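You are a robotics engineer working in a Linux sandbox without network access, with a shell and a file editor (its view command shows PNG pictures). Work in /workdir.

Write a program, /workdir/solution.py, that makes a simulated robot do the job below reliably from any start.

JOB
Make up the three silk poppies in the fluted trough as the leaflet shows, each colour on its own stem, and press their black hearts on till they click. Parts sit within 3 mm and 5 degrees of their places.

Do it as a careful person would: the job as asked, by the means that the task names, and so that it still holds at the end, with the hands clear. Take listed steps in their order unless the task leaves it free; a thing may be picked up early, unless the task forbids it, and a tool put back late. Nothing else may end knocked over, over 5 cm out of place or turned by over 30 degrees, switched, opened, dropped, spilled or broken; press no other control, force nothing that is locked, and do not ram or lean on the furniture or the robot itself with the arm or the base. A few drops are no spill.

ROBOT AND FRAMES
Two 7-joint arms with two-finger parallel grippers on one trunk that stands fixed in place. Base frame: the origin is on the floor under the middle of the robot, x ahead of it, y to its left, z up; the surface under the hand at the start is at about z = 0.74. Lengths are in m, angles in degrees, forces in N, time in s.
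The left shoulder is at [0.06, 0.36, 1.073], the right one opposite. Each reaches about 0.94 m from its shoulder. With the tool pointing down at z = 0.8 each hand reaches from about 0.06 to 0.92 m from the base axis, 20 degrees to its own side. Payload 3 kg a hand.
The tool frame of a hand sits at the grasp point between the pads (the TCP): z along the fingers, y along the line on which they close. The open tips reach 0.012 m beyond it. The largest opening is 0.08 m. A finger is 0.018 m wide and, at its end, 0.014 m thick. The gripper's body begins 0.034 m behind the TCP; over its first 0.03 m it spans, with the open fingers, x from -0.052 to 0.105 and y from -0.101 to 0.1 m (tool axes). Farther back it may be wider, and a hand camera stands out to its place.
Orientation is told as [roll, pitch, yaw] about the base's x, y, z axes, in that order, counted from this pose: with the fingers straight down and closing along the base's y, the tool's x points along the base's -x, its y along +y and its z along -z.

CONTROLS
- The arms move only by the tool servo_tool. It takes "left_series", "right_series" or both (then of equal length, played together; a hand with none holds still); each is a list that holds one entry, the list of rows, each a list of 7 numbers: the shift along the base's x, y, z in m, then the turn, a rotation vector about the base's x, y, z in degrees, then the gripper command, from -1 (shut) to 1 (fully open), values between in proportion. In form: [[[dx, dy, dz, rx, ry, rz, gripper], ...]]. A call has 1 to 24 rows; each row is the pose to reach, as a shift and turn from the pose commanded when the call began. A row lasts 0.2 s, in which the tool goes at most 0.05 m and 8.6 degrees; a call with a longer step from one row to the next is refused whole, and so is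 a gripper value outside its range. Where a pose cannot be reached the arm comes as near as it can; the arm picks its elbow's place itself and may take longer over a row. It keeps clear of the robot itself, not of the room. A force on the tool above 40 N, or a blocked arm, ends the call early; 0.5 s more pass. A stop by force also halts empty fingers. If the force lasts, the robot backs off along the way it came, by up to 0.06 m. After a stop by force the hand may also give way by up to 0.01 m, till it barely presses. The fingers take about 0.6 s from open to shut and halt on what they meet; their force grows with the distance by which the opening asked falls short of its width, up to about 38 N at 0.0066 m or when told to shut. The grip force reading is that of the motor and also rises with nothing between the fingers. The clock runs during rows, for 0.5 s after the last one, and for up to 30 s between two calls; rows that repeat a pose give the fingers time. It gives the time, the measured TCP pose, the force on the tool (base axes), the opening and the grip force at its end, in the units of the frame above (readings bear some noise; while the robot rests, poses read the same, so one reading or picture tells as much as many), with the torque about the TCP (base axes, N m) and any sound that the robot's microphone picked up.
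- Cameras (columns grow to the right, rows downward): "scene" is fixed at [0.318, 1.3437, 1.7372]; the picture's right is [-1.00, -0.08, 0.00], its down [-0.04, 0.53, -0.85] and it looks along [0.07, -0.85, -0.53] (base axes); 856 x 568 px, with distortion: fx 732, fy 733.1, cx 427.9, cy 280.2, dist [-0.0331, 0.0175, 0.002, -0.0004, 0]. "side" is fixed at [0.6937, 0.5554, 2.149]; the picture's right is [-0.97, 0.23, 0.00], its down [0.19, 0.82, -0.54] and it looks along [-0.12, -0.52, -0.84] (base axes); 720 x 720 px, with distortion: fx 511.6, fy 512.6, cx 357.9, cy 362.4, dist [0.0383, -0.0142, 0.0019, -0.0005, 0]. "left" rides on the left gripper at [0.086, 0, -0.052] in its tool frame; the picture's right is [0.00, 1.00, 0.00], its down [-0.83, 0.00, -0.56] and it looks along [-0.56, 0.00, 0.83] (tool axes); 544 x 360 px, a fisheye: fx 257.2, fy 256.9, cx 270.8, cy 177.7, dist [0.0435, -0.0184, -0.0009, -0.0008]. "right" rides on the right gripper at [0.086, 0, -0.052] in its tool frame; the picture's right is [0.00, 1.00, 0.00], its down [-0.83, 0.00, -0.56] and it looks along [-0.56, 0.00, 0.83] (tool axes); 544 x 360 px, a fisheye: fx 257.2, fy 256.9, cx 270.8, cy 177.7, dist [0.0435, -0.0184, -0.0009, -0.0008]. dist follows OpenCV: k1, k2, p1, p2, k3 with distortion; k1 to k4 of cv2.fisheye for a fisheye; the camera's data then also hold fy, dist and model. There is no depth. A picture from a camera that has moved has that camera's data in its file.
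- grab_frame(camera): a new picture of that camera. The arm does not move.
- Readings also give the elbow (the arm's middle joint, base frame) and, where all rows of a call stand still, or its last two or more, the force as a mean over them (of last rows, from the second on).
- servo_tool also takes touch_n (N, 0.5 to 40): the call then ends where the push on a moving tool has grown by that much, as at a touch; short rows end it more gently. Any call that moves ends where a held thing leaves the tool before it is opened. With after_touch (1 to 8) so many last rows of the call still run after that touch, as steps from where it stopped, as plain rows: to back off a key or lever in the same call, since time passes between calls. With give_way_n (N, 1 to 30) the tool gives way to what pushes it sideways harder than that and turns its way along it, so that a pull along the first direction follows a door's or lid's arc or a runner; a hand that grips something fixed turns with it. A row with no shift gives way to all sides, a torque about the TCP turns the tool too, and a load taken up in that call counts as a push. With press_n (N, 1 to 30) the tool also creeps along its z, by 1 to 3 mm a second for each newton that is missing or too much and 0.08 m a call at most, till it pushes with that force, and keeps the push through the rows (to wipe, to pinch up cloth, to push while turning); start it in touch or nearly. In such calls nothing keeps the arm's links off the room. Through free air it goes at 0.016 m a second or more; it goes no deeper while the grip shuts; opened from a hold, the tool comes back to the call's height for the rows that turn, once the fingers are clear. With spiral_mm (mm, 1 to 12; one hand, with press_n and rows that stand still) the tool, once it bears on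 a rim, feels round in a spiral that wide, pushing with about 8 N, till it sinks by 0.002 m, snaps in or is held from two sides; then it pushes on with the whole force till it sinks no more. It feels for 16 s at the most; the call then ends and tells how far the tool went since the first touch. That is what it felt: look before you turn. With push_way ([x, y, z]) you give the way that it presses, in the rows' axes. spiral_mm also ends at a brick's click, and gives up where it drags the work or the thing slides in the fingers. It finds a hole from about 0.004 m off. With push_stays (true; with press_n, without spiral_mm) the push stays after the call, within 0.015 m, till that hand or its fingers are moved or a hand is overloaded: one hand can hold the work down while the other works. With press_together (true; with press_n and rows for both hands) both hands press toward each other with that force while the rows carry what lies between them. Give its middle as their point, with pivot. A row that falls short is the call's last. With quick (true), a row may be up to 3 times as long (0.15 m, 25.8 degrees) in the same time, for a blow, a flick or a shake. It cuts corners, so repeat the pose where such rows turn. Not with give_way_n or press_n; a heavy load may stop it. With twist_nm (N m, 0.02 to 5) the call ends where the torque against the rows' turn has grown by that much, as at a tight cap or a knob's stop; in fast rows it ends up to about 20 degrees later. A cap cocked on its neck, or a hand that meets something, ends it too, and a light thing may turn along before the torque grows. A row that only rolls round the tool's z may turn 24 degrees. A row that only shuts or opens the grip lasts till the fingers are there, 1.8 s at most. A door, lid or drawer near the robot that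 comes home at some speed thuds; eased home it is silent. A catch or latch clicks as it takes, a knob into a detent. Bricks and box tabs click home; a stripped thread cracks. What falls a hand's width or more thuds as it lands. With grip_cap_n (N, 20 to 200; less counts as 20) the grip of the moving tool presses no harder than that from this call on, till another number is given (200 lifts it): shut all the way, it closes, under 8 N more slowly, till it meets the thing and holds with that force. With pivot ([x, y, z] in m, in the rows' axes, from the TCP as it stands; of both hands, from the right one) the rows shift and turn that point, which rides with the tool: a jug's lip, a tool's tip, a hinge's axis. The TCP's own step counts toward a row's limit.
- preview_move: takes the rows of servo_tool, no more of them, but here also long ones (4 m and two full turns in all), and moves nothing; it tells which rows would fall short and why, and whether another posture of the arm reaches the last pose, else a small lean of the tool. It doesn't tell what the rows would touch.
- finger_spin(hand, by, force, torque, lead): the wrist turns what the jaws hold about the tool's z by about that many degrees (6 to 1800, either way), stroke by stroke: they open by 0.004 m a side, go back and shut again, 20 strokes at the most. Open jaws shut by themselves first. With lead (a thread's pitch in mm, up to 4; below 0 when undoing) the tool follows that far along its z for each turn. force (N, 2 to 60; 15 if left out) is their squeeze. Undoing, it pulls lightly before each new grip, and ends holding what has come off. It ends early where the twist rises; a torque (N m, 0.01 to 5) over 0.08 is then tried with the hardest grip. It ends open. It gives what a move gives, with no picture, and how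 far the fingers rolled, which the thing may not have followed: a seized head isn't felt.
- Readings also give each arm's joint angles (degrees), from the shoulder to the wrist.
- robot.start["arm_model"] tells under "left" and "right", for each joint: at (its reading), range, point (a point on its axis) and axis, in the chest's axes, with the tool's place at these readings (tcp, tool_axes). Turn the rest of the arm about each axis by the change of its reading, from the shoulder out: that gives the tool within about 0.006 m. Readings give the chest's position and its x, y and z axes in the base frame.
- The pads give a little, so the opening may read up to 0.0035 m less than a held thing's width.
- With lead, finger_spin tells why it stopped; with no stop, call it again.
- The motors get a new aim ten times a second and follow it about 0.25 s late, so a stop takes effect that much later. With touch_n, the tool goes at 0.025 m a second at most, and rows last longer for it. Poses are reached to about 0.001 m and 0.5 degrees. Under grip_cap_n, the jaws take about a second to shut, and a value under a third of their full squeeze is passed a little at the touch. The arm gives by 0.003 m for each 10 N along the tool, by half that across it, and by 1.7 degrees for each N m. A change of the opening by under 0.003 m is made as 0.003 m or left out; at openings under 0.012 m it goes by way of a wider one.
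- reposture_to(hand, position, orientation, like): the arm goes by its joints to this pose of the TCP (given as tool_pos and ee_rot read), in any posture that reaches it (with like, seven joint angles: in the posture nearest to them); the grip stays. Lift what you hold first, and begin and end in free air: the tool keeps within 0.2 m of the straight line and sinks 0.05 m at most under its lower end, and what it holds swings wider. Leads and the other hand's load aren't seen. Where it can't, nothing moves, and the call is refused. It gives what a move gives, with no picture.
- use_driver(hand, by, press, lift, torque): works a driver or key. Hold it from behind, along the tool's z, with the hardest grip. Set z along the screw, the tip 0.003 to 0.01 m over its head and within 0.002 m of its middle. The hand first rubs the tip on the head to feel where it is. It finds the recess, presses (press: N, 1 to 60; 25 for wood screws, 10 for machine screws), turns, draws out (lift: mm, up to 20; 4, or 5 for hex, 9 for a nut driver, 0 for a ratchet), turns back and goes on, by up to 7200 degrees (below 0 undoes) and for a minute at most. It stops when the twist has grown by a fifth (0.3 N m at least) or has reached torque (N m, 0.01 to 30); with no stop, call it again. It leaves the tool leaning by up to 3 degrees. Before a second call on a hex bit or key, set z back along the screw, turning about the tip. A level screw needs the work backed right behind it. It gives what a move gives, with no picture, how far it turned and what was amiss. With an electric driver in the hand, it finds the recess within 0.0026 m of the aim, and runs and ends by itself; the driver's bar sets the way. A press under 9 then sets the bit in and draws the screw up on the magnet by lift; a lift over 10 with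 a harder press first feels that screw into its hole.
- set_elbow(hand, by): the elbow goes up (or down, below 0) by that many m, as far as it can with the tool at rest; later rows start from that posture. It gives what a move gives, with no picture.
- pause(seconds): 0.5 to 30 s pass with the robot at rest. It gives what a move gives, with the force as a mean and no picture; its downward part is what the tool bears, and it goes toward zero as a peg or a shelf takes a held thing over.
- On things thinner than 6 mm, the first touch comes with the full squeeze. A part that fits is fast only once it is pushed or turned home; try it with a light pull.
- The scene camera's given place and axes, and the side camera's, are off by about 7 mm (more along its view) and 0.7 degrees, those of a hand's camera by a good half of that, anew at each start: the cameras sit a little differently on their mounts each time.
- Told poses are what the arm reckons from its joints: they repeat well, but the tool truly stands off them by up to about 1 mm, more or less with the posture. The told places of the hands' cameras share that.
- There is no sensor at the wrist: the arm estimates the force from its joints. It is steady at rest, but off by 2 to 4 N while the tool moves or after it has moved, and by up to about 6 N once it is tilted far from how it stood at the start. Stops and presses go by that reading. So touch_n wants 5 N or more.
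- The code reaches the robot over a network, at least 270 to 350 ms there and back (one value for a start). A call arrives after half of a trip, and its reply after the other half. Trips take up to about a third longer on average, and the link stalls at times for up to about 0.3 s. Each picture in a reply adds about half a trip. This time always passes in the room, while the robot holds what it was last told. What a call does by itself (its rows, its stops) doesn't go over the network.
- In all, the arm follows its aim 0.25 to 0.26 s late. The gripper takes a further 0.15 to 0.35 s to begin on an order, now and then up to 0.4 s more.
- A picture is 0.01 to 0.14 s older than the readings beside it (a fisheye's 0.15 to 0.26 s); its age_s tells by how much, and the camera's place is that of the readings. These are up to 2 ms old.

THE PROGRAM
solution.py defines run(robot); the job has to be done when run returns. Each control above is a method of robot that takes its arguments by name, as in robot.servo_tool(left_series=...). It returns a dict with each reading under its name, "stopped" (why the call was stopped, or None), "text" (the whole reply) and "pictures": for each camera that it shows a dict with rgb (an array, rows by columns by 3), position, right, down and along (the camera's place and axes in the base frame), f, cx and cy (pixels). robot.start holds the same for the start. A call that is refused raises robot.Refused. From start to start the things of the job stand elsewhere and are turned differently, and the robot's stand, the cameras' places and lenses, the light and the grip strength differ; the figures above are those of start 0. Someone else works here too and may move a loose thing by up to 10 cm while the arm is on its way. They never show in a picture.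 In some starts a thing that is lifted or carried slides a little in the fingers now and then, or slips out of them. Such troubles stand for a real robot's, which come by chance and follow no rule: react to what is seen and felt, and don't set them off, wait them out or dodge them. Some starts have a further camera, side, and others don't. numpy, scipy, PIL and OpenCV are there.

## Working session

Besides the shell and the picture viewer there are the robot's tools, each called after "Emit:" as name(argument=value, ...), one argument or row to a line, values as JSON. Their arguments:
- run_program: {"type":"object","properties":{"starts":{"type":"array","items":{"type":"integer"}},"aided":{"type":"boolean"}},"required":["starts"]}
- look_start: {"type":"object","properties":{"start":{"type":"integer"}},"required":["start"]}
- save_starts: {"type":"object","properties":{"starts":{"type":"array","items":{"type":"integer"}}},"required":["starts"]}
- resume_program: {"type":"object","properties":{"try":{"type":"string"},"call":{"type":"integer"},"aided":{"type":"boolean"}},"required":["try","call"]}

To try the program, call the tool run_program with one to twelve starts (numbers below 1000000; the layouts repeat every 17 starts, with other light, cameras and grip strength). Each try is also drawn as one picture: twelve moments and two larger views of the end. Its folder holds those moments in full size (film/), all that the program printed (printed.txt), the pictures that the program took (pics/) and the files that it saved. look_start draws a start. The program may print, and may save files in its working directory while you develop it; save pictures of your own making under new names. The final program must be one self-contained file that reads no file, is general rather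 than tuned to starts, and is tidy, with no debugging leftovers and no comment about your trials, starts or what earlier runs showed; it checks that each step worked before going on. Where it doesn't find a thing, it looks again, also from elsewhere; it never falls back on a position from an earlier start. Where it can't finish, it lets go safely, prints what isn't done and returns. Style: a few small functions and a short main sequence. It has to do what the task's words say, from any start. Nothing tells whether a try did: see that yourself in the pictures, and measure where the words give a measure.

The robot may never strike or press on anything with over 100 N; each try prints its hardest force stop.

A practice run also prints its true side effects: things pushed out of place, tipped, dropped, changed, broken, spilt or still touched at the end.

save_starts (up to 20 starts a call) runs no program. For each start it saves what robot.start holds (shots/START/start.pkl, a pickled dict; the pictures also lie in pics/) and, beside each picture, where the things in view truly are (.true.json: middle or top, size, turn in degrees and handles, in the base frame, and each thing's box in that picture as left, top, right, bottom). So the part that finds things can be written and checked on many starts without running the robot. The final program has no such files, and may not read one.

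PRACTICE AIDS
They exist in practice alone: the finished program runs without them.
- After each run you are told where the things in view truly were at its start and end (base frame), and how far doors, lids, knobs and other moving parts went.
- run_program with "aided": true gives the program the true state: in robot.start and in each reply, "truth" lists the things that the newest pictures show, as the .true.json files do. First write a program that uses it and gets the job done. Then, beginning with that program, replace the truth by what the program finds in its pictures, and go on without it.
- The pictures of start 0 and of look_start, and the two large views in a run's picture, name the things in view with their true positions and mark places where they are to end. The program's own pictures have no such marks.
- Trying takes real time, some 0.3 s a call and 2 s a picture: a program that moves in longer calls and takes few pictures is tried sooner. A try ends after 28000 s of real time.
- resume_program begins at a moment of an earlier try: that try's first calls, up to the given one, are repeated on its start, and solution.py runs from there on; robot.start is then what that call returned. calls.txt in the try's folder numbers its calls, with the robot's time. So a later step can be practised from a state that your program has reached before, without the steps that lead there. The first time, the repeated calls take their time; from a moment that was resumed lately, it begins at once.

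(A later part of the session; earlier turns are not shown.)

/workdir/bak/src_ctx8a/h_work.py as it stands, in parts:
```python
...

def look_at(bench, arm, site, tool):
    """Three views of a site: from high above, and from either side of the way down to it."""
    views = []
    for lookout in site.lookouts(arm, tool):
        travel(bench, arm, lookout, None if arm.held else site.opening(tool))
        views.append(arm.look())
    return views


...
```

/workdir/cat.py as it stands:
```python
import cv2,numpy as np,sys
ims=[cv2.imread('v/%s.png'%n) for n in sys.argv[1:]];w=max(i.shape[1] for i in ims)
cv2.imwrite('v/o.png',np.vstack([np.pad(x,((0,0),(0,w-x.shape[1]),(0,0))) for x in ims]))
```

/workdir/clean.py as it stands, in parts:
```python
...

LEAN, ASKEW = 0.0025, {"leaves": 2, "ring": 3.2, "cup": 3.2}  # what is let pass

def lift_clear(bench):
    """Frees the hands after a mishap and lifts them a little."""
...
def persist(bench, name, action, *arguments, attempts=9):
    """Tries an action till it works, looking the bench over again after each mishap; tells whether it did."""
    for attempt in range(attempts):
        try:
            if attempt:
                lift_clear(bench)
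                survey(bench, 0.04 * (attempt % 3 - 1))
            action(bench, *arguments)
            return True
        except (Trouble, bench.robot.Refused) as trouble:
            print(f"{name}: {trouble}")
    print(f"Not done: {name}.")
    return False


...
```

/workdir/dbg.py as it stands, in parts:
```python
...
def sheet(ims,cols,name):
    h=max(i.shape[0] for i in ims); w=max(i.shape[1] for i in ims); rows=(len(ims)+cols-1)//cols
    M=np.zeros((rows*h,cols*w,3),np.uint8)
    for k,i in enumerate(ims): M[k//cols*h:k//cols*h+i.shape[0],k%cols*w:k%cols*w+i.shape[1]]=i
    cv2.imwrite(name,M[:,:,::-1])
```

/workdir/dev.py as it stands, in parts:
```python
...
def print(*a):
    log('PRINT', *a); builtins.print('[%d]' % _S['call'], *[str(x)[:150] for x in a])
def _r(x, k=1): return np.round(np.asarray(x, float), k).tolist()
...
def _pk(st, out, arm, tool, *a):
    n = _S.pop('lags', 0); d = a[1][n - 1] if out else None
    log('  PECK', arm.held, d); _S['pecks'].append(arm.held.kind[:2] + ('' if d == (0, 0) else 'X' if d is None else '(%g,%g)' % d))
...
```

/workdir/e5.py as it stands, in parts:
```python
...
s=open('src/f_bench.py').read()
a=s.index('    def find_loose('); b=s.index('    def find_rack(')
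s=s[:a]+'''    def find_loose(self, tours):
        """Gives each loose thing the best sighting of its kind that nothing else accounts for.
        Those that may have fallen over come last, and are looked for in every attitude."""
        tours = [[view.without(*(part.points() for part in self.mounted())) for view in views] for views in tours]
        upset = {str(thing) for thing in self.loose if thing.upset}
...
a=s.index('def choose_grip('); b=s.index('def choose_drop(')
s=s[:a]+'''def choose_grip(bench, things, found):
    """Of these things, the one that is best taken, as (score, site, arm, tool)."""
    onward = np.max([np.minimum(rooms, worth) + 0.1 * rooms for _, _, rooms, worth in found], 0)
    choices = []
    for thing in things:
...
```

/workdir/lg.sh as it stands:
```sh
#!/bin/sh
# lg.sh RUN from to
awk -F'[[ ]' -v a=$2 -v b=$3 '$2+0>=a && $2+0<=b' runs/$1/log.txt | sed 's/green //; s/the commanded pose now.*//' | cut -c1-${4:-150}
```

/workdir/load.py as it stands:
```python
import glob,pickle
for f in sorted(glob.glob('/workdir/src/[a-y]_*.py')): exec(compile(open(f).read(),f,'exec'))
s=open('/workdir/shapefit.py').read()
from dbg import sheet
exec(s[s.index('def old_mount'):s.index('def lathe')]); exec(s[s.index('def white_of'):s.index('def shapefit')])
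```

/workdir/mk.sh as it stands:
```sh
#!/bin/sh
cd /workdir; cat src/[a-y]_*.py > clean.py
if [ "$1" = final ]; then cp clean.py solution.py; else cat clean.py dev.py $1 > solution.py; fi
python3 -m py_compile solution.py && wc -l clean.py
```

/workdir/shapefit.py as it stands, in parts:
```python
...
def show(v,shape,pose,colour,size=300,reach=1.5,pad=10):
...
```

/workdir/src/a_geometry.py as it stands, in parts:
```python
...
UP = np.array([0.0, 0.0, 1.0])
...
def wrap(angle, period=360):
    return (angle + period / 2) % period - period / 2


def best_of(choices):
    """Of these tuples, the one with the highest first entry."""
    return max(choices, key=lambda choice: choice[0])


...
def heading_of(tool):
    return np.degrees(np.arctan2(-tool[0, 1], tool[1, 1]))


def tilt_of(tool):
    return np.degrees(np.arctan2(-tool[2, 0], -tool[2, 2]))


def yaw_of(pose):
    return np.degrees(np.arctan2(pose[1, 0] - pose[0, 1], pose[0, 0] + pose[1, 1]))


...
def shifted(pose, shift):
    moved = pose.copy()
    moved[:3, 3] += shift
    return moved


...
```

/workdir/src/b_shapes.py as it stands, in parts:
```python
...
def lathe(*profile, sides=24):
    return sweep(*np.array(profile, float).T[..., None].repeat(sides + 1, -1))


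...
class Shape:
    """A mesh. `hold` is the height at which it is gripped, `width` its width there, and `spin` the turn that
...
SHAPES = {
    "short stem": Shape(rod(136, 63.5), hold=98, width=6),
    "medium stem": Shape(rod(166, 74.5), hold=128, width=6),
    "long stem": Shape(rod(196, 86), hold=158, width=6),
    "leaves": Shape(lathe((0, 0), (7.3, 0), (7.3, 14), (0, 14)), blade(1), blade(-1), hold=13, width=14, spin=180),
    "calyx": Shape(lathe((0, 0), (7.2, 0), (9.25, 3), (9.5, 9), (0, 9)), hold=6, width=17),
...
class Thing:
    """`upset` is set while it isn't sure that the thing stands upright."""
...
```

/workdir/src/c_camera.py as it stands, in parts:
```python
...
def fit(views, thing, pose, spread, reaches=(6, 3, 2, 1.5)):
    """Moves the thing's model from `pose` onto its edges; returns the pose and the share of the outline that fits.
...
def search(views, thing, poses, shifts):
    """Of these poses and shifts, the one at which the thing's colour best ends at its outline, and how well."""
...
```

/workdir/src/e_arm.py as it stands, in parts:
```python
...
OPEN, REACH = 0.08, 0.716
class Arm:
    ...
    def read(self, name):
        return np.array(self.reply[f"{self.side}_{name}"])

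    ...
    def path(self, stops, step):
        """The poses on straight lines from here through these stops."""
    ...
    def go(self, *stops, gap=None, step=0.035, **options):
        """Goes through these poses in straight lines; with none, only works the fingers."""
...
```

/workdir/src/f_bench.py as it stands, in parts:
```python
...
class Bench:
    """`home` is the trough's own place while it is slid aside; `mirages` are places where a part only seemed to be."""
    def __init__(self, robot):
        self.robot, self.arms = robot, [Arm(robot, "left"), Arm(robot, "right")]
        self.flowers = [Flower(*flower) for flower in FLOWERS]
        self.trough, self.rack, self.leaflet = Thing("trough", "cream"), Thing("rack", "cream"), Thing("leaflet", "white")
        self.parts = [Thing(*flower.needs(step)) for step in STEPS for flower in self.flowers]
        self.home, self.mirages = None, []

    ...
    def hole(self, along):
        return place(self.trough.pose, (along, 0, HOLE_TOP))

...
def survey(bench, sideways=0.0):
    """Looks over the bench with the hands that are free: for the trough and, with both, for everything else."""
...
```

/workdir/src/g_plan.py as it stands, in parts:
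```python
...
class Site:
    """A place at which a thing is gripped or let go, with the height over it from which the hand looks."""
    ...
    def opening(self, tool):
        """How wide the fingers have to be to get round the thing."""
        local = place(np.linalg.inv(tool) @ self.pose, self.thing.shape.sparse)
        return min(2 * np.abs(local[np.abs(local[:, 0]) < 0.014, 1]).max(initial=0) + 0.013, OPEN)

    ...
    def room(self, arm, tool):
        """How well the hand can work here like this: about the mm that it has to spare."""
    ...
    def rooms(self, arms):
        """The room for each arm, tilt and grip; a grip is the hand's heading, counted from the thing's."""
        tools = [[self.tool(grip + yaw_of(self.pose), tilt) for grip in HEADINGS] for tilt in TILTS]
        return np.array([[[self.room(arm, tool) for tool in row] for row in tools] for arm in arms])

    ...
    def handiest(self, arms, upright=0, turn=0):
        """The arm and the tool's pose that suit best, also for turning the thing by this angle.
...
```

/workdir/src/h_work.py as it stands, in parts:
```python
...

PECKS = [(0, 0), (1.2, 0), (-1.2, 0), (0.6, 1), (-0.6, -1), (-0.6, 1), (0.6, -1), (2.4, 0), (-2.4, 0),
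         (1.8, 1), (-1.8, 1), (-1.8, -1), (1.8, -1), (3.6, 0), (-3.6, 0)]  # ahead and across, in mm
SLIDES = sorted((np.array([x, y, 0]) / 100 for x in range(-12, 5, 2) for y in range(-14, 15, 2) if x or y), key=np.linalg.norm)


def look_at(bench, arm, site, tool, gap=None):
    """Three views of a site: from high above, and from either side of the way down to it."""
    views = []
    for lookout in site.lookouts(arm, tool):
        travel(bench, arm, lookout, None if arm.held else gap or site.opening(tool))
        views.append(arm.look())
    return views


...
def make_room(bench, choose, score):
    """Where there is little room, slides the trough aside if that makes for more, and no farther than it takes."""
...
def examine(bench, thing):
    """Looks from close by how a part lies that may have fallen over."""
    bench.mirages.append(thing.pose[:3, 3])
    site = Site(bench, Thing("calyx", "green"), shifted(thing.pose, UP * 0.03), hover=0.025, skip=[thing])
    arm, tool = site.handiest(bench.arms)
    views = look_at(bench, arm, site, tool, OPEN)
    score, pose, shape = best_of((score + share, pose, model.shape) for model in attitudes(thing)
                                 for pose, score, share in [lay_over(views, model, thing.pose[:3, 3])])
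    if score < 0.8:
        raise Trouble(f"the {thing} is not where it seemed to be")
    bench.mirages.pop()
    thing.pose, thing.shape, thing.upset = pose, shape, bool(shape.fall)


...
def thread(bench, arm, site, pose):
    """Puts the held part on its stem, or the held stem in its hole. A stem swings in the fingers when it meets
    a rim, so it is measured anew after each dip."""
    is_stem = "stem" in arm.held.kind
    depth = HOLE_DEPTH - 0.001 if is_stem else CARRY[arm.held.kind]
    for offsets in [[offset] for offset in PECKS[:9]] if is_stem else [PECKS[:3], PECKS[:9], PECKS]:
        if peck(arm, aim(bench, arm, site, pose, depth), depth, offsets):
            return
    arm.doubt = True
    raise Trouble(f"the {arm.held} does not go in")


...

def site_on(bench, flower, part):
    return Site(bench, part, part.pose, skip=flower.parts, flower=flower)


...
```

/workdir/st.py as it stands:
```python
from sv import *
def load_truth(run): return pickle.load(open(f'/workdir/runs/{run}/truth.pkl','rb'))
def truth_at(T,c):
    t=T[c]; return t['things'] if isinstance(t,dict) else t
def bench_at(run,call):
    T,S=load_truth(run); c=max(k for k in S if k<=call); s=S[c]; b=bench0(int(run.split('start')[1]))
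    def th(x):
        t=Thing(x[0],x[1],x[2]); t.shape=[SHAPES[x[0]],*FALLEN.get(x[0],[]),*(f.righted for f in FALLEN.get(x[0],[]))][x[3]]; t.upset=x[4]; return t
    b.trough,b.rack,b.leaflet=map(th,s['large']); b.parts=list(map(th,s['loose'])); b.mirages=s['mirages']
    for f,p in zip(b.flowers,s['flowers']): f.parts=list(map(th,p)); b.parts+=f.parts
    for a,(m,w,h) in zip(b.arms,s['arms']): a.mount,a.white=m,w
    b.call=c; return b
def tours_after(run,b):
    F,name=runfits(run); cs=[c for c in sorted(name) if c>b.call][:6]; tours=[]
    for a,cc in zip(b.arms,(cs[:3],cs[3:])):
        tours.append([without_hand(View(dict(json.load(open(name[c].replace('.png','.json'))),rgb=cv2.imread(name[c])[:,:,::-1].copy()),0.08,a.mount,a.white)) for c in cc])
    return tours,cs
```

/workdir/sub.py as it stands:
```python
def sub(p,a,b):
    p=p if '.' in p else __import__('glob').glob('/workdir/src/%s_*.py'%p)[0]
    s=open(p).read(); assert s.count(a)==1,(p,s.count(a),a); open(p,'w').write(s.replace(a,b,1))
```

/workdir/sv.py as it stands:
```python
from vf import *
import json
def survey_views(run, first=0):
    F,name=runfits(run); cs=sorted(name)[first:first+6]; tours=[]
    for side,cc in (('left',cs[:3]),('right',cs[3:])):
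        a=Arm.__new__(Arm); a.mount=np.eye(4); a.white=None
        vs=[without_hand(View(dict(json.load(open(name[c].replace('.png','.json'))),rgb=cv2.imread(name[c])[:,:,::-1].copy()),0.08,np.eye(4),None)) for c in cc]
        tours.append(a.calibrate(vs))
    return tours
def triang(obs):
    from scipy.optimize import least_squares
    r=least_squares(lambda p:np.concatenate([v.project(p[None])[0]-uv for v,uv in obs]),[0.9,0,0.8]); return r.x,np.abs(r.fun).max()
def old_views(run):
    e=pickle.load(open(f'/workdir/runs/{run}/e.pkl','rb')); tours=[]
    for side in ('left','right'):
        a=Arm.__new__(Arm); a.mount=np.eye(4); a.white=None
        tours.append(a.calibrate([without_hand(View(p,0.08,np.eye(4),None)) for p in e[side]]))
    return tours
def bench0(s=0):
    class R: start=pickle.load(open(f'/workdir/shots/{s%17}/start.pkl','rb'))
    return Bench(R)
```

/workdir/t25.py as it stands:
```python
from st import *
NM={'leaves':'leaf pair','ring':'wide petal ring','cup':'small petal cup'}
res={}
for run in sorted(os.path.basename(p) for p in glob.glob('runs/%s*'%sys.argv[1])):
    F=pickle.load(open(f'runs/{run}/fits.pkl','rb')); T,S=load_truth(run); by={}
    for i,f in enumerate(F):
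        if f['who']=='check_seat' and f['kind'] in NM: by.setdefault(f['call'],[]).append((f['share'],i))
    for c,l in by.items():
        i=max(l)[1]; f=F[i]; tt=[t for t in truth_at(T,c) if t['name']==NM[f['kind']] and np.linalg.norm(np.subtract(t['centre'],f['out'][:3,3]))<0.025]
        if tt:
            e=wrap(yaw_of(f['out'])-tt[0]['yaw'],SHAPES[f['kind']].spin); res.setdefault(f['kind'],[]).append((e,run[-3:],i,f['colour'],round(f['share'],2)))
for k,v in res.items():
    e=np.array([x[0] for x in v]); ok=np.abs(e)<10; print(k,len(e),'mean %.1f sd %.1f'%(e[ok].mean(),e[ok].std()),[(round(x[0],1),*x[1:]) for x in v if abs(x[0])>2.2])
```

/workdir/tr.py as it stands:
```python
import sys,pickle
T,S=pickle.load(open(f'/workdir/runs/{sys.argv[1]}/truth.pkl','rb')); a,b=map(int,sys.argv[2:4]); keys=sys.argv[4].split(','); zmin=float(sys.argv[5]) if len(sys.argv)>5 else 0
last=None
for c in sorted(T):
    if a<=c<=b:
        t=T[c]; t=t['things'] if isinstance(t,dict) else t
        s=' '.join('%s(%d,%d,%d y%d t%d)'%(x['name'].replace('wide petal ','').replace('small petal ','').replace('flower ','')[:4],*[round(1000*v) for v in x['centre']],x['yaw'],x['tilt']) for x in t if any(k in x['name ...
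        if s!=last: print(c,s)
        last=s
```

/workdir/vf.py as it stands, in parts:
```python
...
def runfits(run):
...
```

View /workdir/v/o.png

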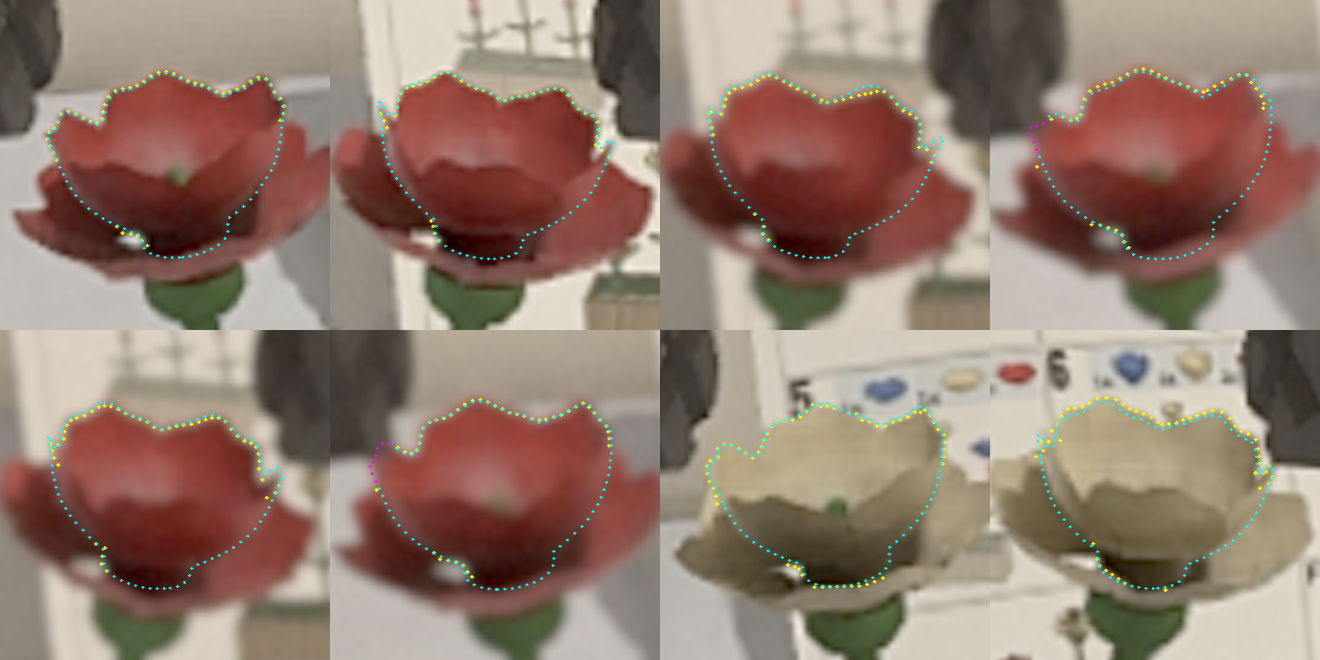

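```bash
cd /workdir && ./lg.sh 041_start340 150 280 135 | grep -v "locate\|elbow" | cut -c1-135 | head -90; python3 t25.py 041
```

```text
[154 279s]   grip leaves 3 [-0.0, 0.0, -19.9] rot[-0.0, 0.1, 1.7] d [-0.0, -0.2, -0.0] share 0.94 gap 13.9 sag 0.6
[156 282s]   grip leaves 4 [-0.0, -0.0, -19.9] rot[-0.1, 0.2, 1.7] d [-0.0, -0.0, -0.0] share 0.90 gap 13.9 sag 0.6
[158 285s]    lag 0.4 F [-0.5, 0.8, 1.2]
[162 291s]    lag -0.0 F [-1.5, 3.0, 2.2]
[166 297s]    lag -0.1 F [-0.6, 0.4, 1.7]
[168 300s]   PECK leaves None
[174 306s]   grip leaves 3 [-0.1, -0.0, -19.7] rot[-0.1, 0.4, 1.7] d [-0.1, -0.0, 0.2] share 0.92 gap 13.9 sag 0.6
[176 308s]   grip leaves 4 [0.0, -0.0, -19.8] rot[-0.2, 0.2, 1.7] d [-0.0, 0.0, -0.1] share 0.88 gap 13.9 sag 0.6
[178 312s]    lag 0.1 F [-1.5, -0.4, 2.5]
[182 317s]    lag -0.3 F [-0.4, 1.1, 2.1]
[186 323s]    lag -0.7 F [-0.3, 0.5, 2.1]
[190 329s]    lag -0.4 F [-1.2, -0.6, 2.0]
[194 335s]    lag -0.3 F [-1.4, 1.5, 2.0]
[198 341s]    lag -0.4 F [-2.6, 1.1, 1.4]
[202 347s]    lag 0.2 F [-0.9, -0.2, 1.4]
[206 353s]    lag 0.5 F [-0.3, 0.6, 1.7]
[210 358s]    lag 4.3 F [-0.7, 0.6, 7.8]
[211 360s]   PECK leaves None
[217 365s]   grip leaves 3 [-0.4, -0.0, -19.5] rot[-0.2, 0.7, 1.8] d [-0.5, -0.0, 0.2] share 0.94 gap 13.9 sag 0.6
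[219 368s]   grip leaves 4 [-0.1, -0.0, -19.5] rot[-0.3, -0.3, 1.8] d [0.0, -0.0, 0.0] share 0.90 gap 13.9 sag 0.6
[221 371s]    lag 0.1 F [-2.3, 0.1, 1.6]
[225 377s]    lag 0.6 F [-0.4, 1.0, 0.5]
[229 383s]    lag 0.3 F [-1.2, 1.3, 2.5]
[233 389s]    lag -0.1 F [-0.9, 0.2, 2.1]
[237 395s]    lag 0.3 F [-1.4, 0.6, 3.0]
[241 401s]    lag 0.4 F [-1.1, 1.9, 0.5]
[245 407s]    lag 0.4 F [0.3, -0.6, 1.2]
[249 413s]    lag 4.6 F [-1.7, 1.4, 6.0]
[252 416s]    lag 0.1 F [-2.2, 0.4, 1.8]
[256 422s]    lag 0.5 F [-1.9, 0.2, 0.9]
[260 428s]    lag 0.1 F [-2.4, 0.9, 2.0]
[264 434s]    lag -0.2 F [-1.9, 1.6, 0.9]
[268 440s]    lag 4.5 F [-1.6, 1.2, 7.3]
[271 444s]    lag 4.6 F [-1.3, 0.6, 7.3]
[274 447s]    lag -0.6 F [-1.8, 0.5, 2.4]
[276 450s]   PECK leaves None
[276 450s] PRINT the leaves of the cream poppy: the leaves does not go in
leaves 169 mean 0.0 sd 0.6 [(np.float64(-2.5), '343', 122, 'green', np.float64(0.8))]
ring 69 mean 0.0 sd 0.6 []
cup 69 mean 0.0 sd 1.0 [(np.float64(3.1), '342', 317, 'red', np.float64(0.41)), (np.float64(3.9), '345', 278, 'red', np.float64(0.45)), (np.float64(-2.3), '345', 302, 'cream', np.float64(0.46))]
```

```bash
cd /workdir && ./lg.sh 041_start340 660 730 200 | grep -v "elbow" | cut -c1-260; ./lg.sh 041_start344 40 135 150 | grep -v "elbow" | head -40
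```

```text
[666 1168s]   locate foam 1 [730.5, 3.7, 740.0] y-71.4 l0.0 d [-0.9, -2.2, 0.0] share 0.87
[666 1168s] PRINT the ring of the blue poppy: the trough was in the way and has been slid aside
[679 1187s] SURVEY trough [729.0, 2.5, 740.0] y-71.5 l0.0 | blue ring [876.7, -157.3, 739.7] y32.6 l0.0; cream ring [771.1, -329.4, 739.8] y13.0 l0.0; red ring [869.6, -281.8, 739.8] y0.5 l0.0; blue c
[679 1187s] PICK blue ring right [876.7, -157.3, 739.7] y32.6 l0.0 h-107 t-45 room 9 score 8.7
[685 1215s]   locate blue ring 3 [881.7, -157.1, 739.2] y-39.7 l0.0 d [5.0, 0.1, -0.5] share 0.93
[685 1215s] PICK blue ring right [881.7, -157.1, 740.0] y-39.7 l0.0 h-112 t-40 room 8 score 8.4
[691 1223s]   locate blue ring 3 [881.5, -156.9, 740.6] y-39.8 l0.0 d [-0.3, 0.3, 0.6] share 0.95
[695 1228s]   grip blue ring 1 [0.5, -0.0, -16.9] rot[-0.0, 0.1, 71.9] d [0.1, -0.0, -0.3] share 0.86 gap 53.9 sag -1.2
[696 1230s]  DROP [630.0, -90.0, 740.0] y-120.0 l0.0 h168 t-40 room 16
[696 1230s] PRINT the ring of the blue poppy: the right hand has no clear way
[697 1236s] PRINT the ring of the blue poppy: the right hand has no clear way
[706 1254s] SURVEY trough [729.0, 2.5, 740.0] y-71.5 l0.0 | blue ring [881.5, -156.9, 740.0] y-39.8 l0.0; cream ring [771.1, -329.4, 739.8] y13.0 l0.0; red ring [869.6, -281.8, 739.8] y0.5 l0.0; blue 
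[706 1254s]  DROP [630.0, -90.0, 740.0] y-120.0 l0.0 h168 t-40 room 16
[710 1274s]   grip blue ring 1 [0.5, -0.0, -16.8] rot[-0.0, -0.1, 71.8] d [0.0, 0.0, 0.0] share 0.91 gap 53.9 sag 0.4
[713 1281s] PICK blue ring right [630.0, -90.0, 740.5] y-120.0 l0.0 h24 t15 room 24 score 30.0
[720 1304s]   locate blue ring 3 [629.0, -89.8, 740.6] y-119.4 l0.0 d [-1.0, 0.2, 0.1] share 0.89
[724 1309s]   grip blue ring 1 [-0.4, 0.5, -17.0] rot[-0.1, -0.1, -144.6] d [-0.0, 0.4, -1.1] share 0.69 gap 53.9 sag 0.4
[725 1312s]  DROP [757.9, -78.5, 908.0] y-71.5 l0.0 h73 t15 room 23
[44 81s]   SEAT medium stem dz -1.3 share 0.78 True yaw err 0.1
[44 81s] PICK long stem left [860.5, 303.8, 743.8] y0.0 l1.9 h-4 t15 room 24 score 30.1
[51 94s]   locate long stem 3 [862.8, 300.4, 744.7] y0.0 l1.8 d [2.3, -3.3, 0.9] share 0.91
[55 100s]   grip long stem 1 [1.9, 4.1, -164.2] rot[1.4, -0.7, 3.7] d [1.4, -0.2, -0.1] share 0.89 gap 6.8 sag 1.2
[56 102s]  DROP [764.7, -55.3, 758.0] y-28.0 l0.0 h-32 t14 room 24
[64 113s]   grip long stem 4 [11.6, 0.3, -164.4] rot[0.0, 0.0, 3.7] d [11.5, -3.8, -0.2] share 0.82 gap 5.9 sag 0.6
[64 113s]   locate white eyelet 3 [768.5, -56.7, 792.5] y0.0 l0.0 d [3.8, -1.5, 0.0] share 0.94
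[66 116s]   grip long stem 5 [13.3, 0.3, -170.1] rot[0.0, 2.3, 3.7] d [2.6, -0.0, -5.7] share 0.78 gap 5.9 sag 0.6
[66 116s]   locate white eyelet 4 [768.5, -56.7, 792.5] y0.0 l0.0 d [3.8, -1.4, 0.0] share 0.89
[68 119s]    lag -0.1 F [-2.5, 0.3, -0.4]
[69 120s]    ! stopped in row 3 (left hand): the force on the tool changed by as much as was asked; 
[70 121s]   PECK long stem None
[78 131s]   grip long stem 4 [15.3, -0.1, -169.6] rot[-0.2, -0.2, 3.7] d [-3.9, -0.4, 0.0] share 0.71 gap 5.9 sag 0.6
[78 131s]   locate white eyelet 3 [768.6, -56.9, 792.6] y0.0 l0.0 d [4.0, -1.6, 0.1] share 1.00
[80 133s]   grip long stem 5 [4.7, -0.4, -169.8] rot[-0.2, 1.1, 3.7] d [-10.6, -0.2, -0.2] share 0.80 gap 5.9 sag 0.6
[80 133s]   locate white eyelet 4 [768.7, -56.8, 792.6] y0.0 l0.0 d [4.0, -1.5, 0.1] share 0.94
[82 137s]    lag -0.0 F [-2.1, -1.1, 0.2]
[83 138s]    ! stopped in row 3 (left hand): the force on the tool changed by as much as was asked; 
[84 139s]   PECK long stem None
[92 148s]   grip long stem 4 [5.3, -0.4, -169.6] rot[-0.2, 0.8, 3.7] d [-1.9, 0.0, 0.2] share 0.82 gap 5.9 sag 0.6
[92 148s]   locate white eyelet 3 [768.6, -56.8, 792.4] y0.0 l0.0 d [3.9, -1.5, -0.1] share 1.00
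[94 150s]   grip long stem 5 [7.8, -0.4, -169.3] rot[-0.2, -0.3, 3.7] d [-0.1, -0.0, 0.2] share 0.81 gap 5.9 sag 0.6
[94 150s]   locate white eyelet 4 [768.7, -56.6, 792.4] y0.0 l0.0 d [4.0, -1.4, -0.1] share 0.99
[96 154s]    lag -0.2 F [-3.3, 0.1, -0.8]
[97 155s]    ! stopped in row 3 (left hand): the force on the tool changed by as much as was asked; 
[98 156s]   PECK long stem None
[106 164s]   grip long stem 4 [5.5, -0.4, -169.1] rot[-0.2, 0.4, 3.7] d [-0.9, -0.0, 0.2] share 0.83 gap 5.9 sag 0.6
[106 164s]   locate white eyelet 3 [768.6, -56.8, 792.5] y0.0 l0.0 d [3.9, -1.5, -0.0] share 1.00
[108 167s]   grip long stem 5 [5.9, -0.4, -168.8] rot[-0.2, 0.1, 3.7] d [-0.3, 0.0, 0.2] share 0.81 gap 5.9 sag 0.6
[108 167s]   locate white eyelet 4 [768.5, -56.7, 792.5] y0.0 l0.0 d [3.9, -1.5, -0.0] share 0.98
[110 171s]    lag -0.2 F [-2.2, -1.2, -0.8]
[111 172s]    ! stopped in row 3 (left hand): the force on the tool changed by as much as was asked; 
[112 173s]   PECK long stem None
[120 181s]   grip long stem 4 [3.6, -0.4, -168.6] rot[-0.2, 0.7, 3.7] d [-1.8, 0.0, 0.2] share 0.82 gap 5.9 sag 0.6
[120 181s]   locate white eyelet 3 [768.3, -56.6, 792.3] y0.0 l0.0 d [3.6, -1.3, -0.2] share 1.00
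[122 184s]   grip long stem 5 [6.2, -0.3, -168.3] rot[-0.2, -0.5, 3.7] d [-0.1, 0.0, 0.2] share 0.82 gap 5.9 sag 0.6
[122 184s]   locate white eyelet 4 [768.4, -56.5, 792.4] y0.0 l0.0 d [3.8, -1.2, -0.1] share 0.98
[124 187s]    lag 0.2 F [-2.5, -0.9, 0.4]
[125 189s]    ! stopped in row 3 (left hand): the force on the tool changed by as much as was asked; 
[126 190s]   PECK long stem None
```

```bash
cd /workdir && python3 vf.py 041_start344 list | awk '$2>=55 && $2<=80' | tr -d ',' | cut -c1-90; python3 tr.py 041_start344 50 160 "long stem" | head -30 | tr '\n' ';'
```

```text
16 55 feel_grip long stem [55] 0.89
17 64 feel_grip long stem [60 62 64] 0.82
18 64 after_slide long stem [60 62 64] 0.66
19 64 after_slide long stem [60 62 64] 0.73
20 64 feel_grip foot [60] 0.5
21 64 locate eyelet [60 62 64] 0.94
22 66 feel_grip long stem [60 62 64 66] 0.7
23 66 after_slide long stem [60 62 64 66] 0.76
24 66 after_slide long stem [60 62 64 66] 0.78
25 66 feel_grip foot [60] 0.5
26 66 locate eyelet [60 62 64 66] 0.89
27 78 feel_grip long stem [72 74 76 78] 0.71
28 78 after_slide long stem [72 74 76 78] 0.72
29 78 after_slide long stem [72 74 76 78] 0.77
30 78 feel_grip foot [72] 0.5
31 78 locate eyelet [74 76 78] 1.0
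32 80 feel_grip long stem [72 74 76 78 80] 0.73
33 80 after_slide long stem [72 74 76 78 80] 0.77
34 80 after_slide long stem [72 74 76 78 80] 0.8
35 80 feel_grip foot [72] 0.8
36 80 locate eyelet [74 76 78 80] 0.94
51 long(860,299,842 y-90 t2);58 long(682,-88,910 y-119 t2);60 long(775,-62,976 y-118 t2);62 long(780,-24,908 y-118 t2);64 long(744,-85,911 y-118 t2);66 long(757,-49,899 y-118 t1);72 long(668,-75,915 y-118 t0);74 long(771,-59,981 y-118 t1);76 long(766,-14,915 y-118 t1);78 long(728,-74,915 y-118 t0);80 long(756,-48,903 y-118 t0);86 long(678,-81,916 y-118 t1);88 long(781,-65,981 y-118 t1);90 long(776,-20,916 y-117 t1);92 long(740,-80,916 y-118 t0);94 long(763,-52,903 y-118 t1);100 long(679,-82,915 y-118 t0);102 long(781,-65,981 y-117 t1);104 long(778,-21,915 y-117 t1);106 long(741,-80,915 y-117 t1);108 long(763,-53,903 y-117 t1);114 long(680,-82,914 y-117 t1);116 long(781,-65,981 y-117 t0);118 long(778,-21,915 y-117 t0);120 long(740,-81,914 y-117 t0);122 long(764,-52,902 y-117 t1);128 long(681,-83,914 y-117 t0);130 long(782,-65,981 y-117 t0);132 long(778,-22,914 y-117 t0);134 long(741,-81,914 y-117 t0);
```

```bash
cd /workdir && COLS=5 SZ=300 python3 vf.py 041_start344 24 20 25 30 35 p60 2>&1 | tail -3; python3 - <<'E'
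from vf import *
F,name=runfits('041_start344'); ims=[]
for i,vi in ((17,0),(24,0),(20,0),(30,0),(35,0)):
    f=F[i]; v=f['get']()[vi]; print(i,[x['picture']['call'] for x in f['views']],np.round(f['pose'][:3,3]*1000,1),np.round(f['out'][:3,3]*1000,1))
    ims.append(show(v,SHAPES[f['kind']],f['out'],f['colour'],320))
sheet(ims,5,'v/a.png')
im=(255*(cv2.imread(name[58])[::-1,::-1]/255)**0.6).astype(np.uint8); im2=(255*(cv2.imread(name[72])[::-1,::-1]/255)**0.6).astype(np.uint8); cv2.imwrite('v/b.png',np.hstack([im,im2]))
E
python3 cat.py
```

```text
17 [60, 62, 64] [ 1.000e-01  4.100e+00 -1.642e+02] [  -0.3    0.2 -164.4]
24 [60, 62, 64, 66] [ 1.300e+00  1.000e-01 -1.711e+02] [   1.2    0.2 -170.1]
20 [60] [  11.2    0.2 -164.4] [  11.6    0.3 -164.4]
30 [72] [  15.1   -0.2 -169.6] [ 1.530e+01 -1.000e-01 -1.696e+02]
35 [72] [   6.3   -0.4 -169.8] [   4.7   -0.4 -169.8]Traceback (most recent call last):
  File "/workdir/cat.py", line 2, in <module>
    ims=[cv2.imread('v/%s.png'%n) for n in sys.argv[1:]];w=max(i.shape[1] for i in ims)
                                                           ~~~^^^^^^^^^^^^^^^^^^^^^^^^^
ValueError: max() iterable argument is empty
```

View /workdir/v/o.png

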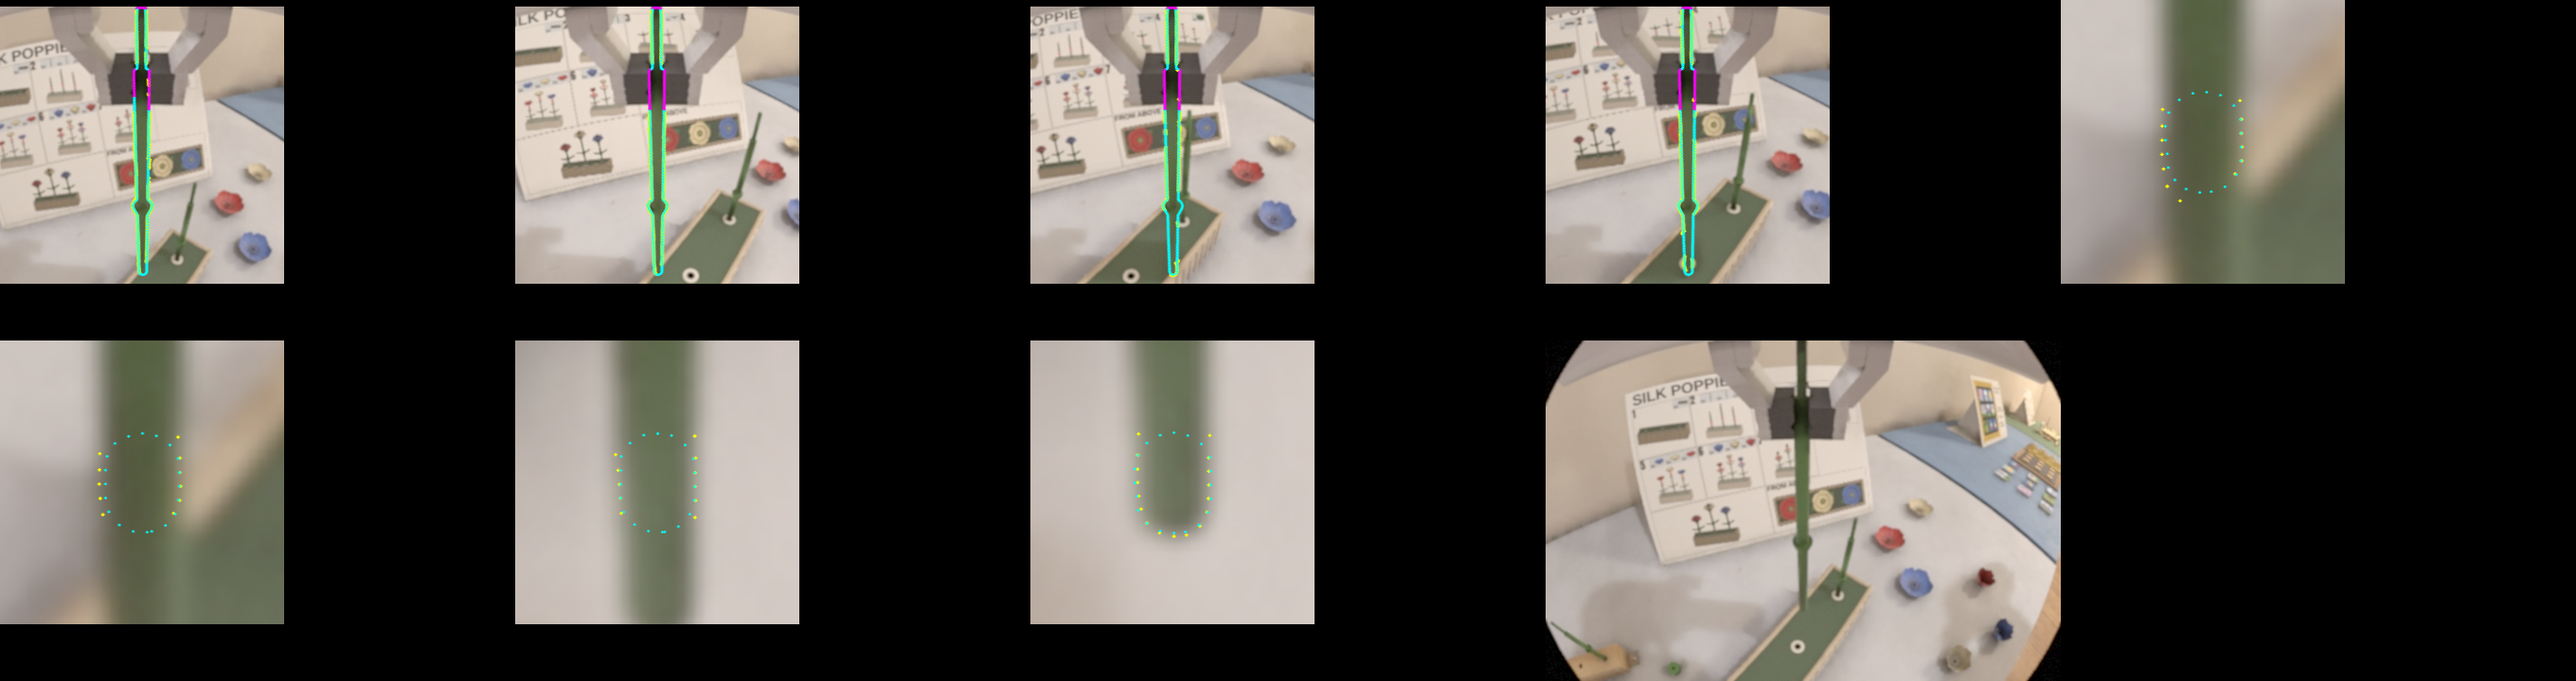

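```bash
cd /workdir && cat > t27.py <<'E'
from st import *
stubs={L:Shape(lathe((0, 0), (2.4, 0), *((3.36, z) for z in np.linspace(1.2, L, 3)), (0, L))) for L in (8,4,2.5)}
for run in sorted(os.path.basename(p) for p in glob.glob('runs/04[01]*')):
    F,name=runfits(run); out=[]
    for i,f in enumerate(F):
        if f['kind']=='foot' and (i==0 or F[i-1]['kind']!='foot'):
            c=[g for g in F[i-3:i]]; prior=c[0]['out'] if not 1-c[2]['share']<0.75*(1-c[0]['share']) else c[2]['out']
            v=f['get'](); r=[]
            for L,sh in stubs.items():
                foot=Thing('foot','green',shape=sh)
                p,_=search(v,foot,[prior],np.outer(np.arange(-0.012,0.012,0.0005),(1,0,0))); p,s=fit(v,foot,p,(2,0.3,0,0,0,0),(3,2,1.5)); r.append(1000*p[0,3])
            out.append(r if np.ptp(r)>0.6 else None)
            if np.ptp(r)>0.6: print(run,i,f['call'],'prior %.1f'%(1000*prior[0,3]),np.round(r,1))
    print(run,len(out),flush=True) if 0 else None
E
OMP_NUM_THREADS=1 timeout 500 python3 t27.py; grep -n "DROP\|PICK" runs/041_start342/log.txt | sed -n '/^[0-9]*:\[5[5-9]/p' | cut -c1-120; python3 - <<'E'
from st import *
b=bench_at('041_start342',690); f=b.flowers[2]; part=f.parts[-1]; print(part,np.round(part.pose[:3,3],4),yaw_of(part.pose))
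for arm in b.arms:
    f.arm=arm; s=site_on(b,f,part); a,t=s.handiest(b.arms,0.2,-4); print(arm.side,a.side,heading_of(t),tilt_of(t),s.room(a,t),s.opening(t),np.round(t[:3,3],4),wrap(heading_of(t)-yaw_of(part.pose),36))
E
```

```text
041_start344 30 78 prior 20.6 [15.3 14.7 16.6]
16:[56 108s]  DROP [773.1, -35.4, 758.0] y-24.0 l0.0 h-28 t14 room 24
192:[558 1047s]  DROP [775.3, -34.9, 943.0] y-55.4 l0.0 h17 t15 room 24
201:[579 1074s] PICK red cup right [670.7, -437.1, 739.1] y29.5 l0.0 h-26 t25 room 22 score 14.1
204:[590 1105s]  DROP [777.7, 49.9, 883.0] y-55.4 l0.0 h-40 t25 room 11
red cup [0.7789 0.0492 0.881 ] 92.12640469286264
left left -87.87359530713738 20.00000000000001 21.576140167176504 0.05246720173556934 [0.7789 0.0492 0.9045] 0.0
right left -87.87359530713738 20.00000000000001 21.576140167176504 0.05246720173556934 [0.7789 0.0492 0.9045] 0.0
```

```bash
cd /workdir && python3 - <<'E'
from sub import sub
sub('j','''        try:
            if attempt:
                lift_clear(bench)
                survey(bench, 0.04 * (attempt % 3 - 1))
            action(bench, *arguments)
            return True
        except (Trouble, bench.robot.Refused) as trouble:
            print(f"{name}: {trouble}")
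''','''        try:
            if bench.mishap:
                lift_clear(bench)
                survey(bench, 0.04 * ((attempt + 1) % 3 - 1))
            bench.mishap = False
            action(bench, *arguments)
            return True
        except (Trouble, bench.robot.Refused) as trouble:
            bench.mishap = True
            print(f"{name}: {trouble}")
''')
sub('j','survey(bench, 0.04 * ((attempt + 1) % 3 - 1))','survey(bench, (0.04, 0, -0.04)[attempt % 3])')
sub('f','self.home, self.mirages = None, []','self.home, self.mirages, self.mishap = None, [], False')
sub('j','{"leaves": 2, "ring": 3.2, "cup": 3.2}','{"leaves": 2, "ring": 3, "cup": 4.2}')
sub('h','''def site_on(bench, flower, part):
    return Site(bench, part, part.pose, skip=flower.parts, flower=flower)''','''def site_on(bench, flower, part):
    """A part of a poppy is gripped a little higher than on the table, to keep the fingertips off the one below."""
    return Site(bench, part, shifted(part.pose, UP * 0.003), skip=flower.parts, flower=flower)''')
sub('h','''def look_at(bench, arm, site, tool, gap=None):''','''def look_at(bench, arm, site, tool):''')
sub('h','None if arm.held else gap or site.opening(tool))','None if arm.held else site.opening(tool))')
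sub('h','''    bench.mirages.append(thing.pose[:3, 3])
    site = Site(bench, Thing("calyx", "green"), shifted(thing.pose, UP * 0.03), hover=0.025, skip=[thing])
    arm, tool = site.handiest(bench.arms)
    views = look_at(bench, arm, site, tool, OPEN)
''','''    def over(height):
        return Site(bench, Thing("ring", "red"), shifted(thing.pose, UP * height), hover=0.025, skip=[thing])

    def choose():
        return best_of((site.rooms(bench.arms).max() - 100 * height, site) for height in (0.025, 0.06) for site in [over(height)])

    score, site = choose()
    make_room(bench, choose, score)
    bench.mirages.append(thing.pose[:3, 3])
    arm, tool = site.handiest(bench.arms)
    views = look_at(bench, arm, site, tool)
''')
sub('h','''PECKS = [(0, 0), (1.2, 0), (-1.2, 0), (0.6, 1), (-0.6, -1), (-0.6, 1), (0.6, -1), (2.4, 0), (-2.4, 0),
         (1.8, 1), (-1.8, 1), (-1.8, -1), (1.8, -1), (3.6, 0), (-3.6, 0)]  # ahead and across, in mm
''','''PECKS = sorted(((1.2 * ahead + 0.6 * (across % 2), 1.04 * across) for ahead in range(-4, 5) for across in range(-2, 3)),
               key=lambda offset: np.hypot(offset[0], 1.8 * offset[1]))  # ahead and across, in mm
''')
sub('h','''    for offsets in [[offset] for offset in PECKS[:9]] if is_stem else [PECKS[:3], PECKS[:9], PECKS]:
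''','''    rounds = [0.62 * np.array(PECKS[:count]) for count in (9, 25)] if arm.held.kind == "leaves" else [PECKS[:3], PECKS[:9], PECKS[:19]]
    for offsets in [[offset] for offset in PECKS[:9]] if is_stem else rounds:
''')
sub('h','''    """Puts the held part on its stem, or the held stem in its hole. A stem swings in the fingers when it meets
    a rim, so it is measured anew after each dip."""''','''    """Puts the held part on its stem, or the held stem in its hole. A stem swings in the fingers when it meets
    a rim, so it is measured anew after each dip; leaves have the least play, so their dips lie closer together."""''')
sub('dev.py',"d = a[1][n - 1] if out else None","d = tuple(_r(a[1][n - 1])) if out else None")
E
cat > x7.py <<'E'
def _run(robot):
    robot.start.setdefault('chest position', [0, 0, 1.0728])
    b = Bench(robot); a = b.arms[0]; a.gap = float(a.read('finger_gap')); p0 = a.pose
    print('at', _r(1000 * p0[:3, 3]), a.read('ft_force'), a.gap)
    for up in (0, 0.003, 0.005):
        a.go(shifted(p0, UP * up)); t = a.reply['time']; f = a.read('ft_force')
        a.go(gap=0, grip_cap_n=20); print(up, 'gap', a.read('finger_gap'), 'F', f, a.read('ft_force'), a.read('grip_force'), 't %.1f' % (a.reply['time'] - t))
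        if up == 0: builtins.print(a.reply['text'][:500])
        robot.grab_frame(camera='left'); a.go(gap=0.0525); a.go(shifted(p0, UP * 0.01))
E
./mk.sh x7.py; python3 -c "
from load import *
print(np.round(PECKS[:25],1).tolist())"
```

```text
1539 clean.py
[[0.0, 0.0], [-1.2, 0.0], [1.2, 0.0], [-0.6, -1.0], [-0.6, 1.0], [0.6, -1.0], [0.6, 1.0], [-2.4, 0.0], [2.4, 0.0], [-1.8, -1.0], [-1.8, 1.0], [1.8, -1.0], [1.8, 1.0], [-3.0, -1.0], [-3.0, 1.0], [3.0, -1.0], [3.0, 1.0], [-3.6, 0.0], [3.6, 0.0], [0.0, -2.1], [0.0, 2.1], [-1.2, -2.1], [-1.2, 2.1], [1.2, -2.1], [1.2, 2.1]]
```

Emit:
resume_program(
  try="041_start342",
  call=680,
)

```text
start 342: the program ran to its end; ended at 1288 s after 15 calls; force stops 0; side effects: none; picture: runs/042_start342/film.png
truly, at the start (base frame, m): fluted trough middle [0.777, -0.034, 0.767], turned -91.0 degrees; short stem middle [0.86, 0.198, 0.812], turned -90.0 degrees; leaf pair middle [0.8, 0.159, 0.748], turned -62.0 degrees; flower calyx middle [0.709, 0.18, 0.744], turned -92.0 degrees; wide petal ring middle [0.84, -0.313, 0.748], turned -72.0 degrees; small petal cup middle [0.672, -0.437, 0.751], turned -42.0 degrees; long stem middle [0.86, 0.299, 0.842], turned -90.0 degrees; leaf pair middle [0.745, 0.275, 0.748], turned -5.0 degrees; flower calyx middle [0.589, 0.167, 0.744], turned -13.0 degrees; wide petal ring middle [0.785, -0.446, 0.748], turned -54.0 degrees; small petal cup middle [0.622, -0.138, 0.751], turned -49.0 degrees; medium stem middle [0.86, 0.247, 0.827], turned -90.0 degrees; leaf pair middle [0.873, 0.38, 0.748], turned -3.0 degrees; flower calyx middle [0.811, 0.26, 0.744], turned -11.0 degrees; wide petal ring middle [0.77, -0.206, 0.748], turned -11.0 degrees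; small petal cup middle [0.666, -0.284, 0.751], turned 6.0 degrees
truly, at the end (base frame, m): fluted trough middle [0.777, -0.034, 0.767], turned -91.0 degrees; short stem middle [0.778, 0.051, 0.826], turned -140.0 degrees; leaf pair middle [0.776, -0.034, 0.854], turned -66.0 degrees; flower calyx middle [0.776, -0.034, 0.931], turned -116.0 degrees; wide petal ring middle [0.779, 0.051, 0.884], turned -19.0 degrees; small petal cup middle [0.779, 0.051, 0.892], turned -52.0 degrees; long stem middle [0.776, -0.034, 0.856], turned -112.0 degrees; leaf pair middle [0.775, -0.119, 0.842], turned -67.0 degrees; flower calyx middle [0.775, -0.119, 0.901], turned -43.0 degrees; wide petal ring middle [0.777, -0.034, 0.944], turned 52.0 degrees; small petal cup middle [0.776, -0.034, 0.952], turned -54.0 degrees; medium stem middle [0.775, -0.119, 0.841], turned 164.0 degrees; leaf pair middle [0.779, 0.052, 0.83], turned -13.0 degrees; flower calyx middle [0.778, 0.051, 0.871], turned 51.0 degrees; wide petal ring middle [0.775, -0.119, 0.914], turned -21.0 degrees; small petal cup middle [0.775, -0.119, 0.922], turned 89.0 degrees
[0] at [779.2, 48.6, 904.5] [-0.2  2.7  1.6] 0.0531
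[2] 0 gap 0.0416 F [0.  2.8 1.6] [2.2 3.3 4. ] 16.6 t 6.0
time: 1271.5
left_tool_pos: [0.7802, 0.0491, 0.9061]
left_ee_rot: [0.5, -20.0, -87.8]
left_ft_force: [2.2, 3.3, 4.0]
left_mean force: [1.51, 3.15, 3.38]
left_moment: [-0.35, -0.2, 0.2]
left_finger_gap: 0.0416
left_grip_force: 16.6
left_joint angles: [18.6, 49.8, 2.3, 70.1, 20.7, 53.7, -79.2]
left_elbow: [0.338, 0.2631, 1.2139]
right_tool_pos: [0.57, -0.399, 1.0197]
right_ee_rot: [0.0, -11.8, -0.1]
right_ft_force: [-0.6, 0.0, 1.5]
right_mean force: [-0.67, 0.07, 1.48]
right_moment: [0.05, -0.05, 
[7] 0.003 gap 0.0358 F [1.2 2.  2.5] [1.  2.2 2.7] 17.4 t 2.0
[12] 0.005 gap 0.0358 F [-0.1  2.2  1.7] [-0.1  1.9  1.5] 16.8 t 2.0
calls 15 sim 1287.4 real 89
```

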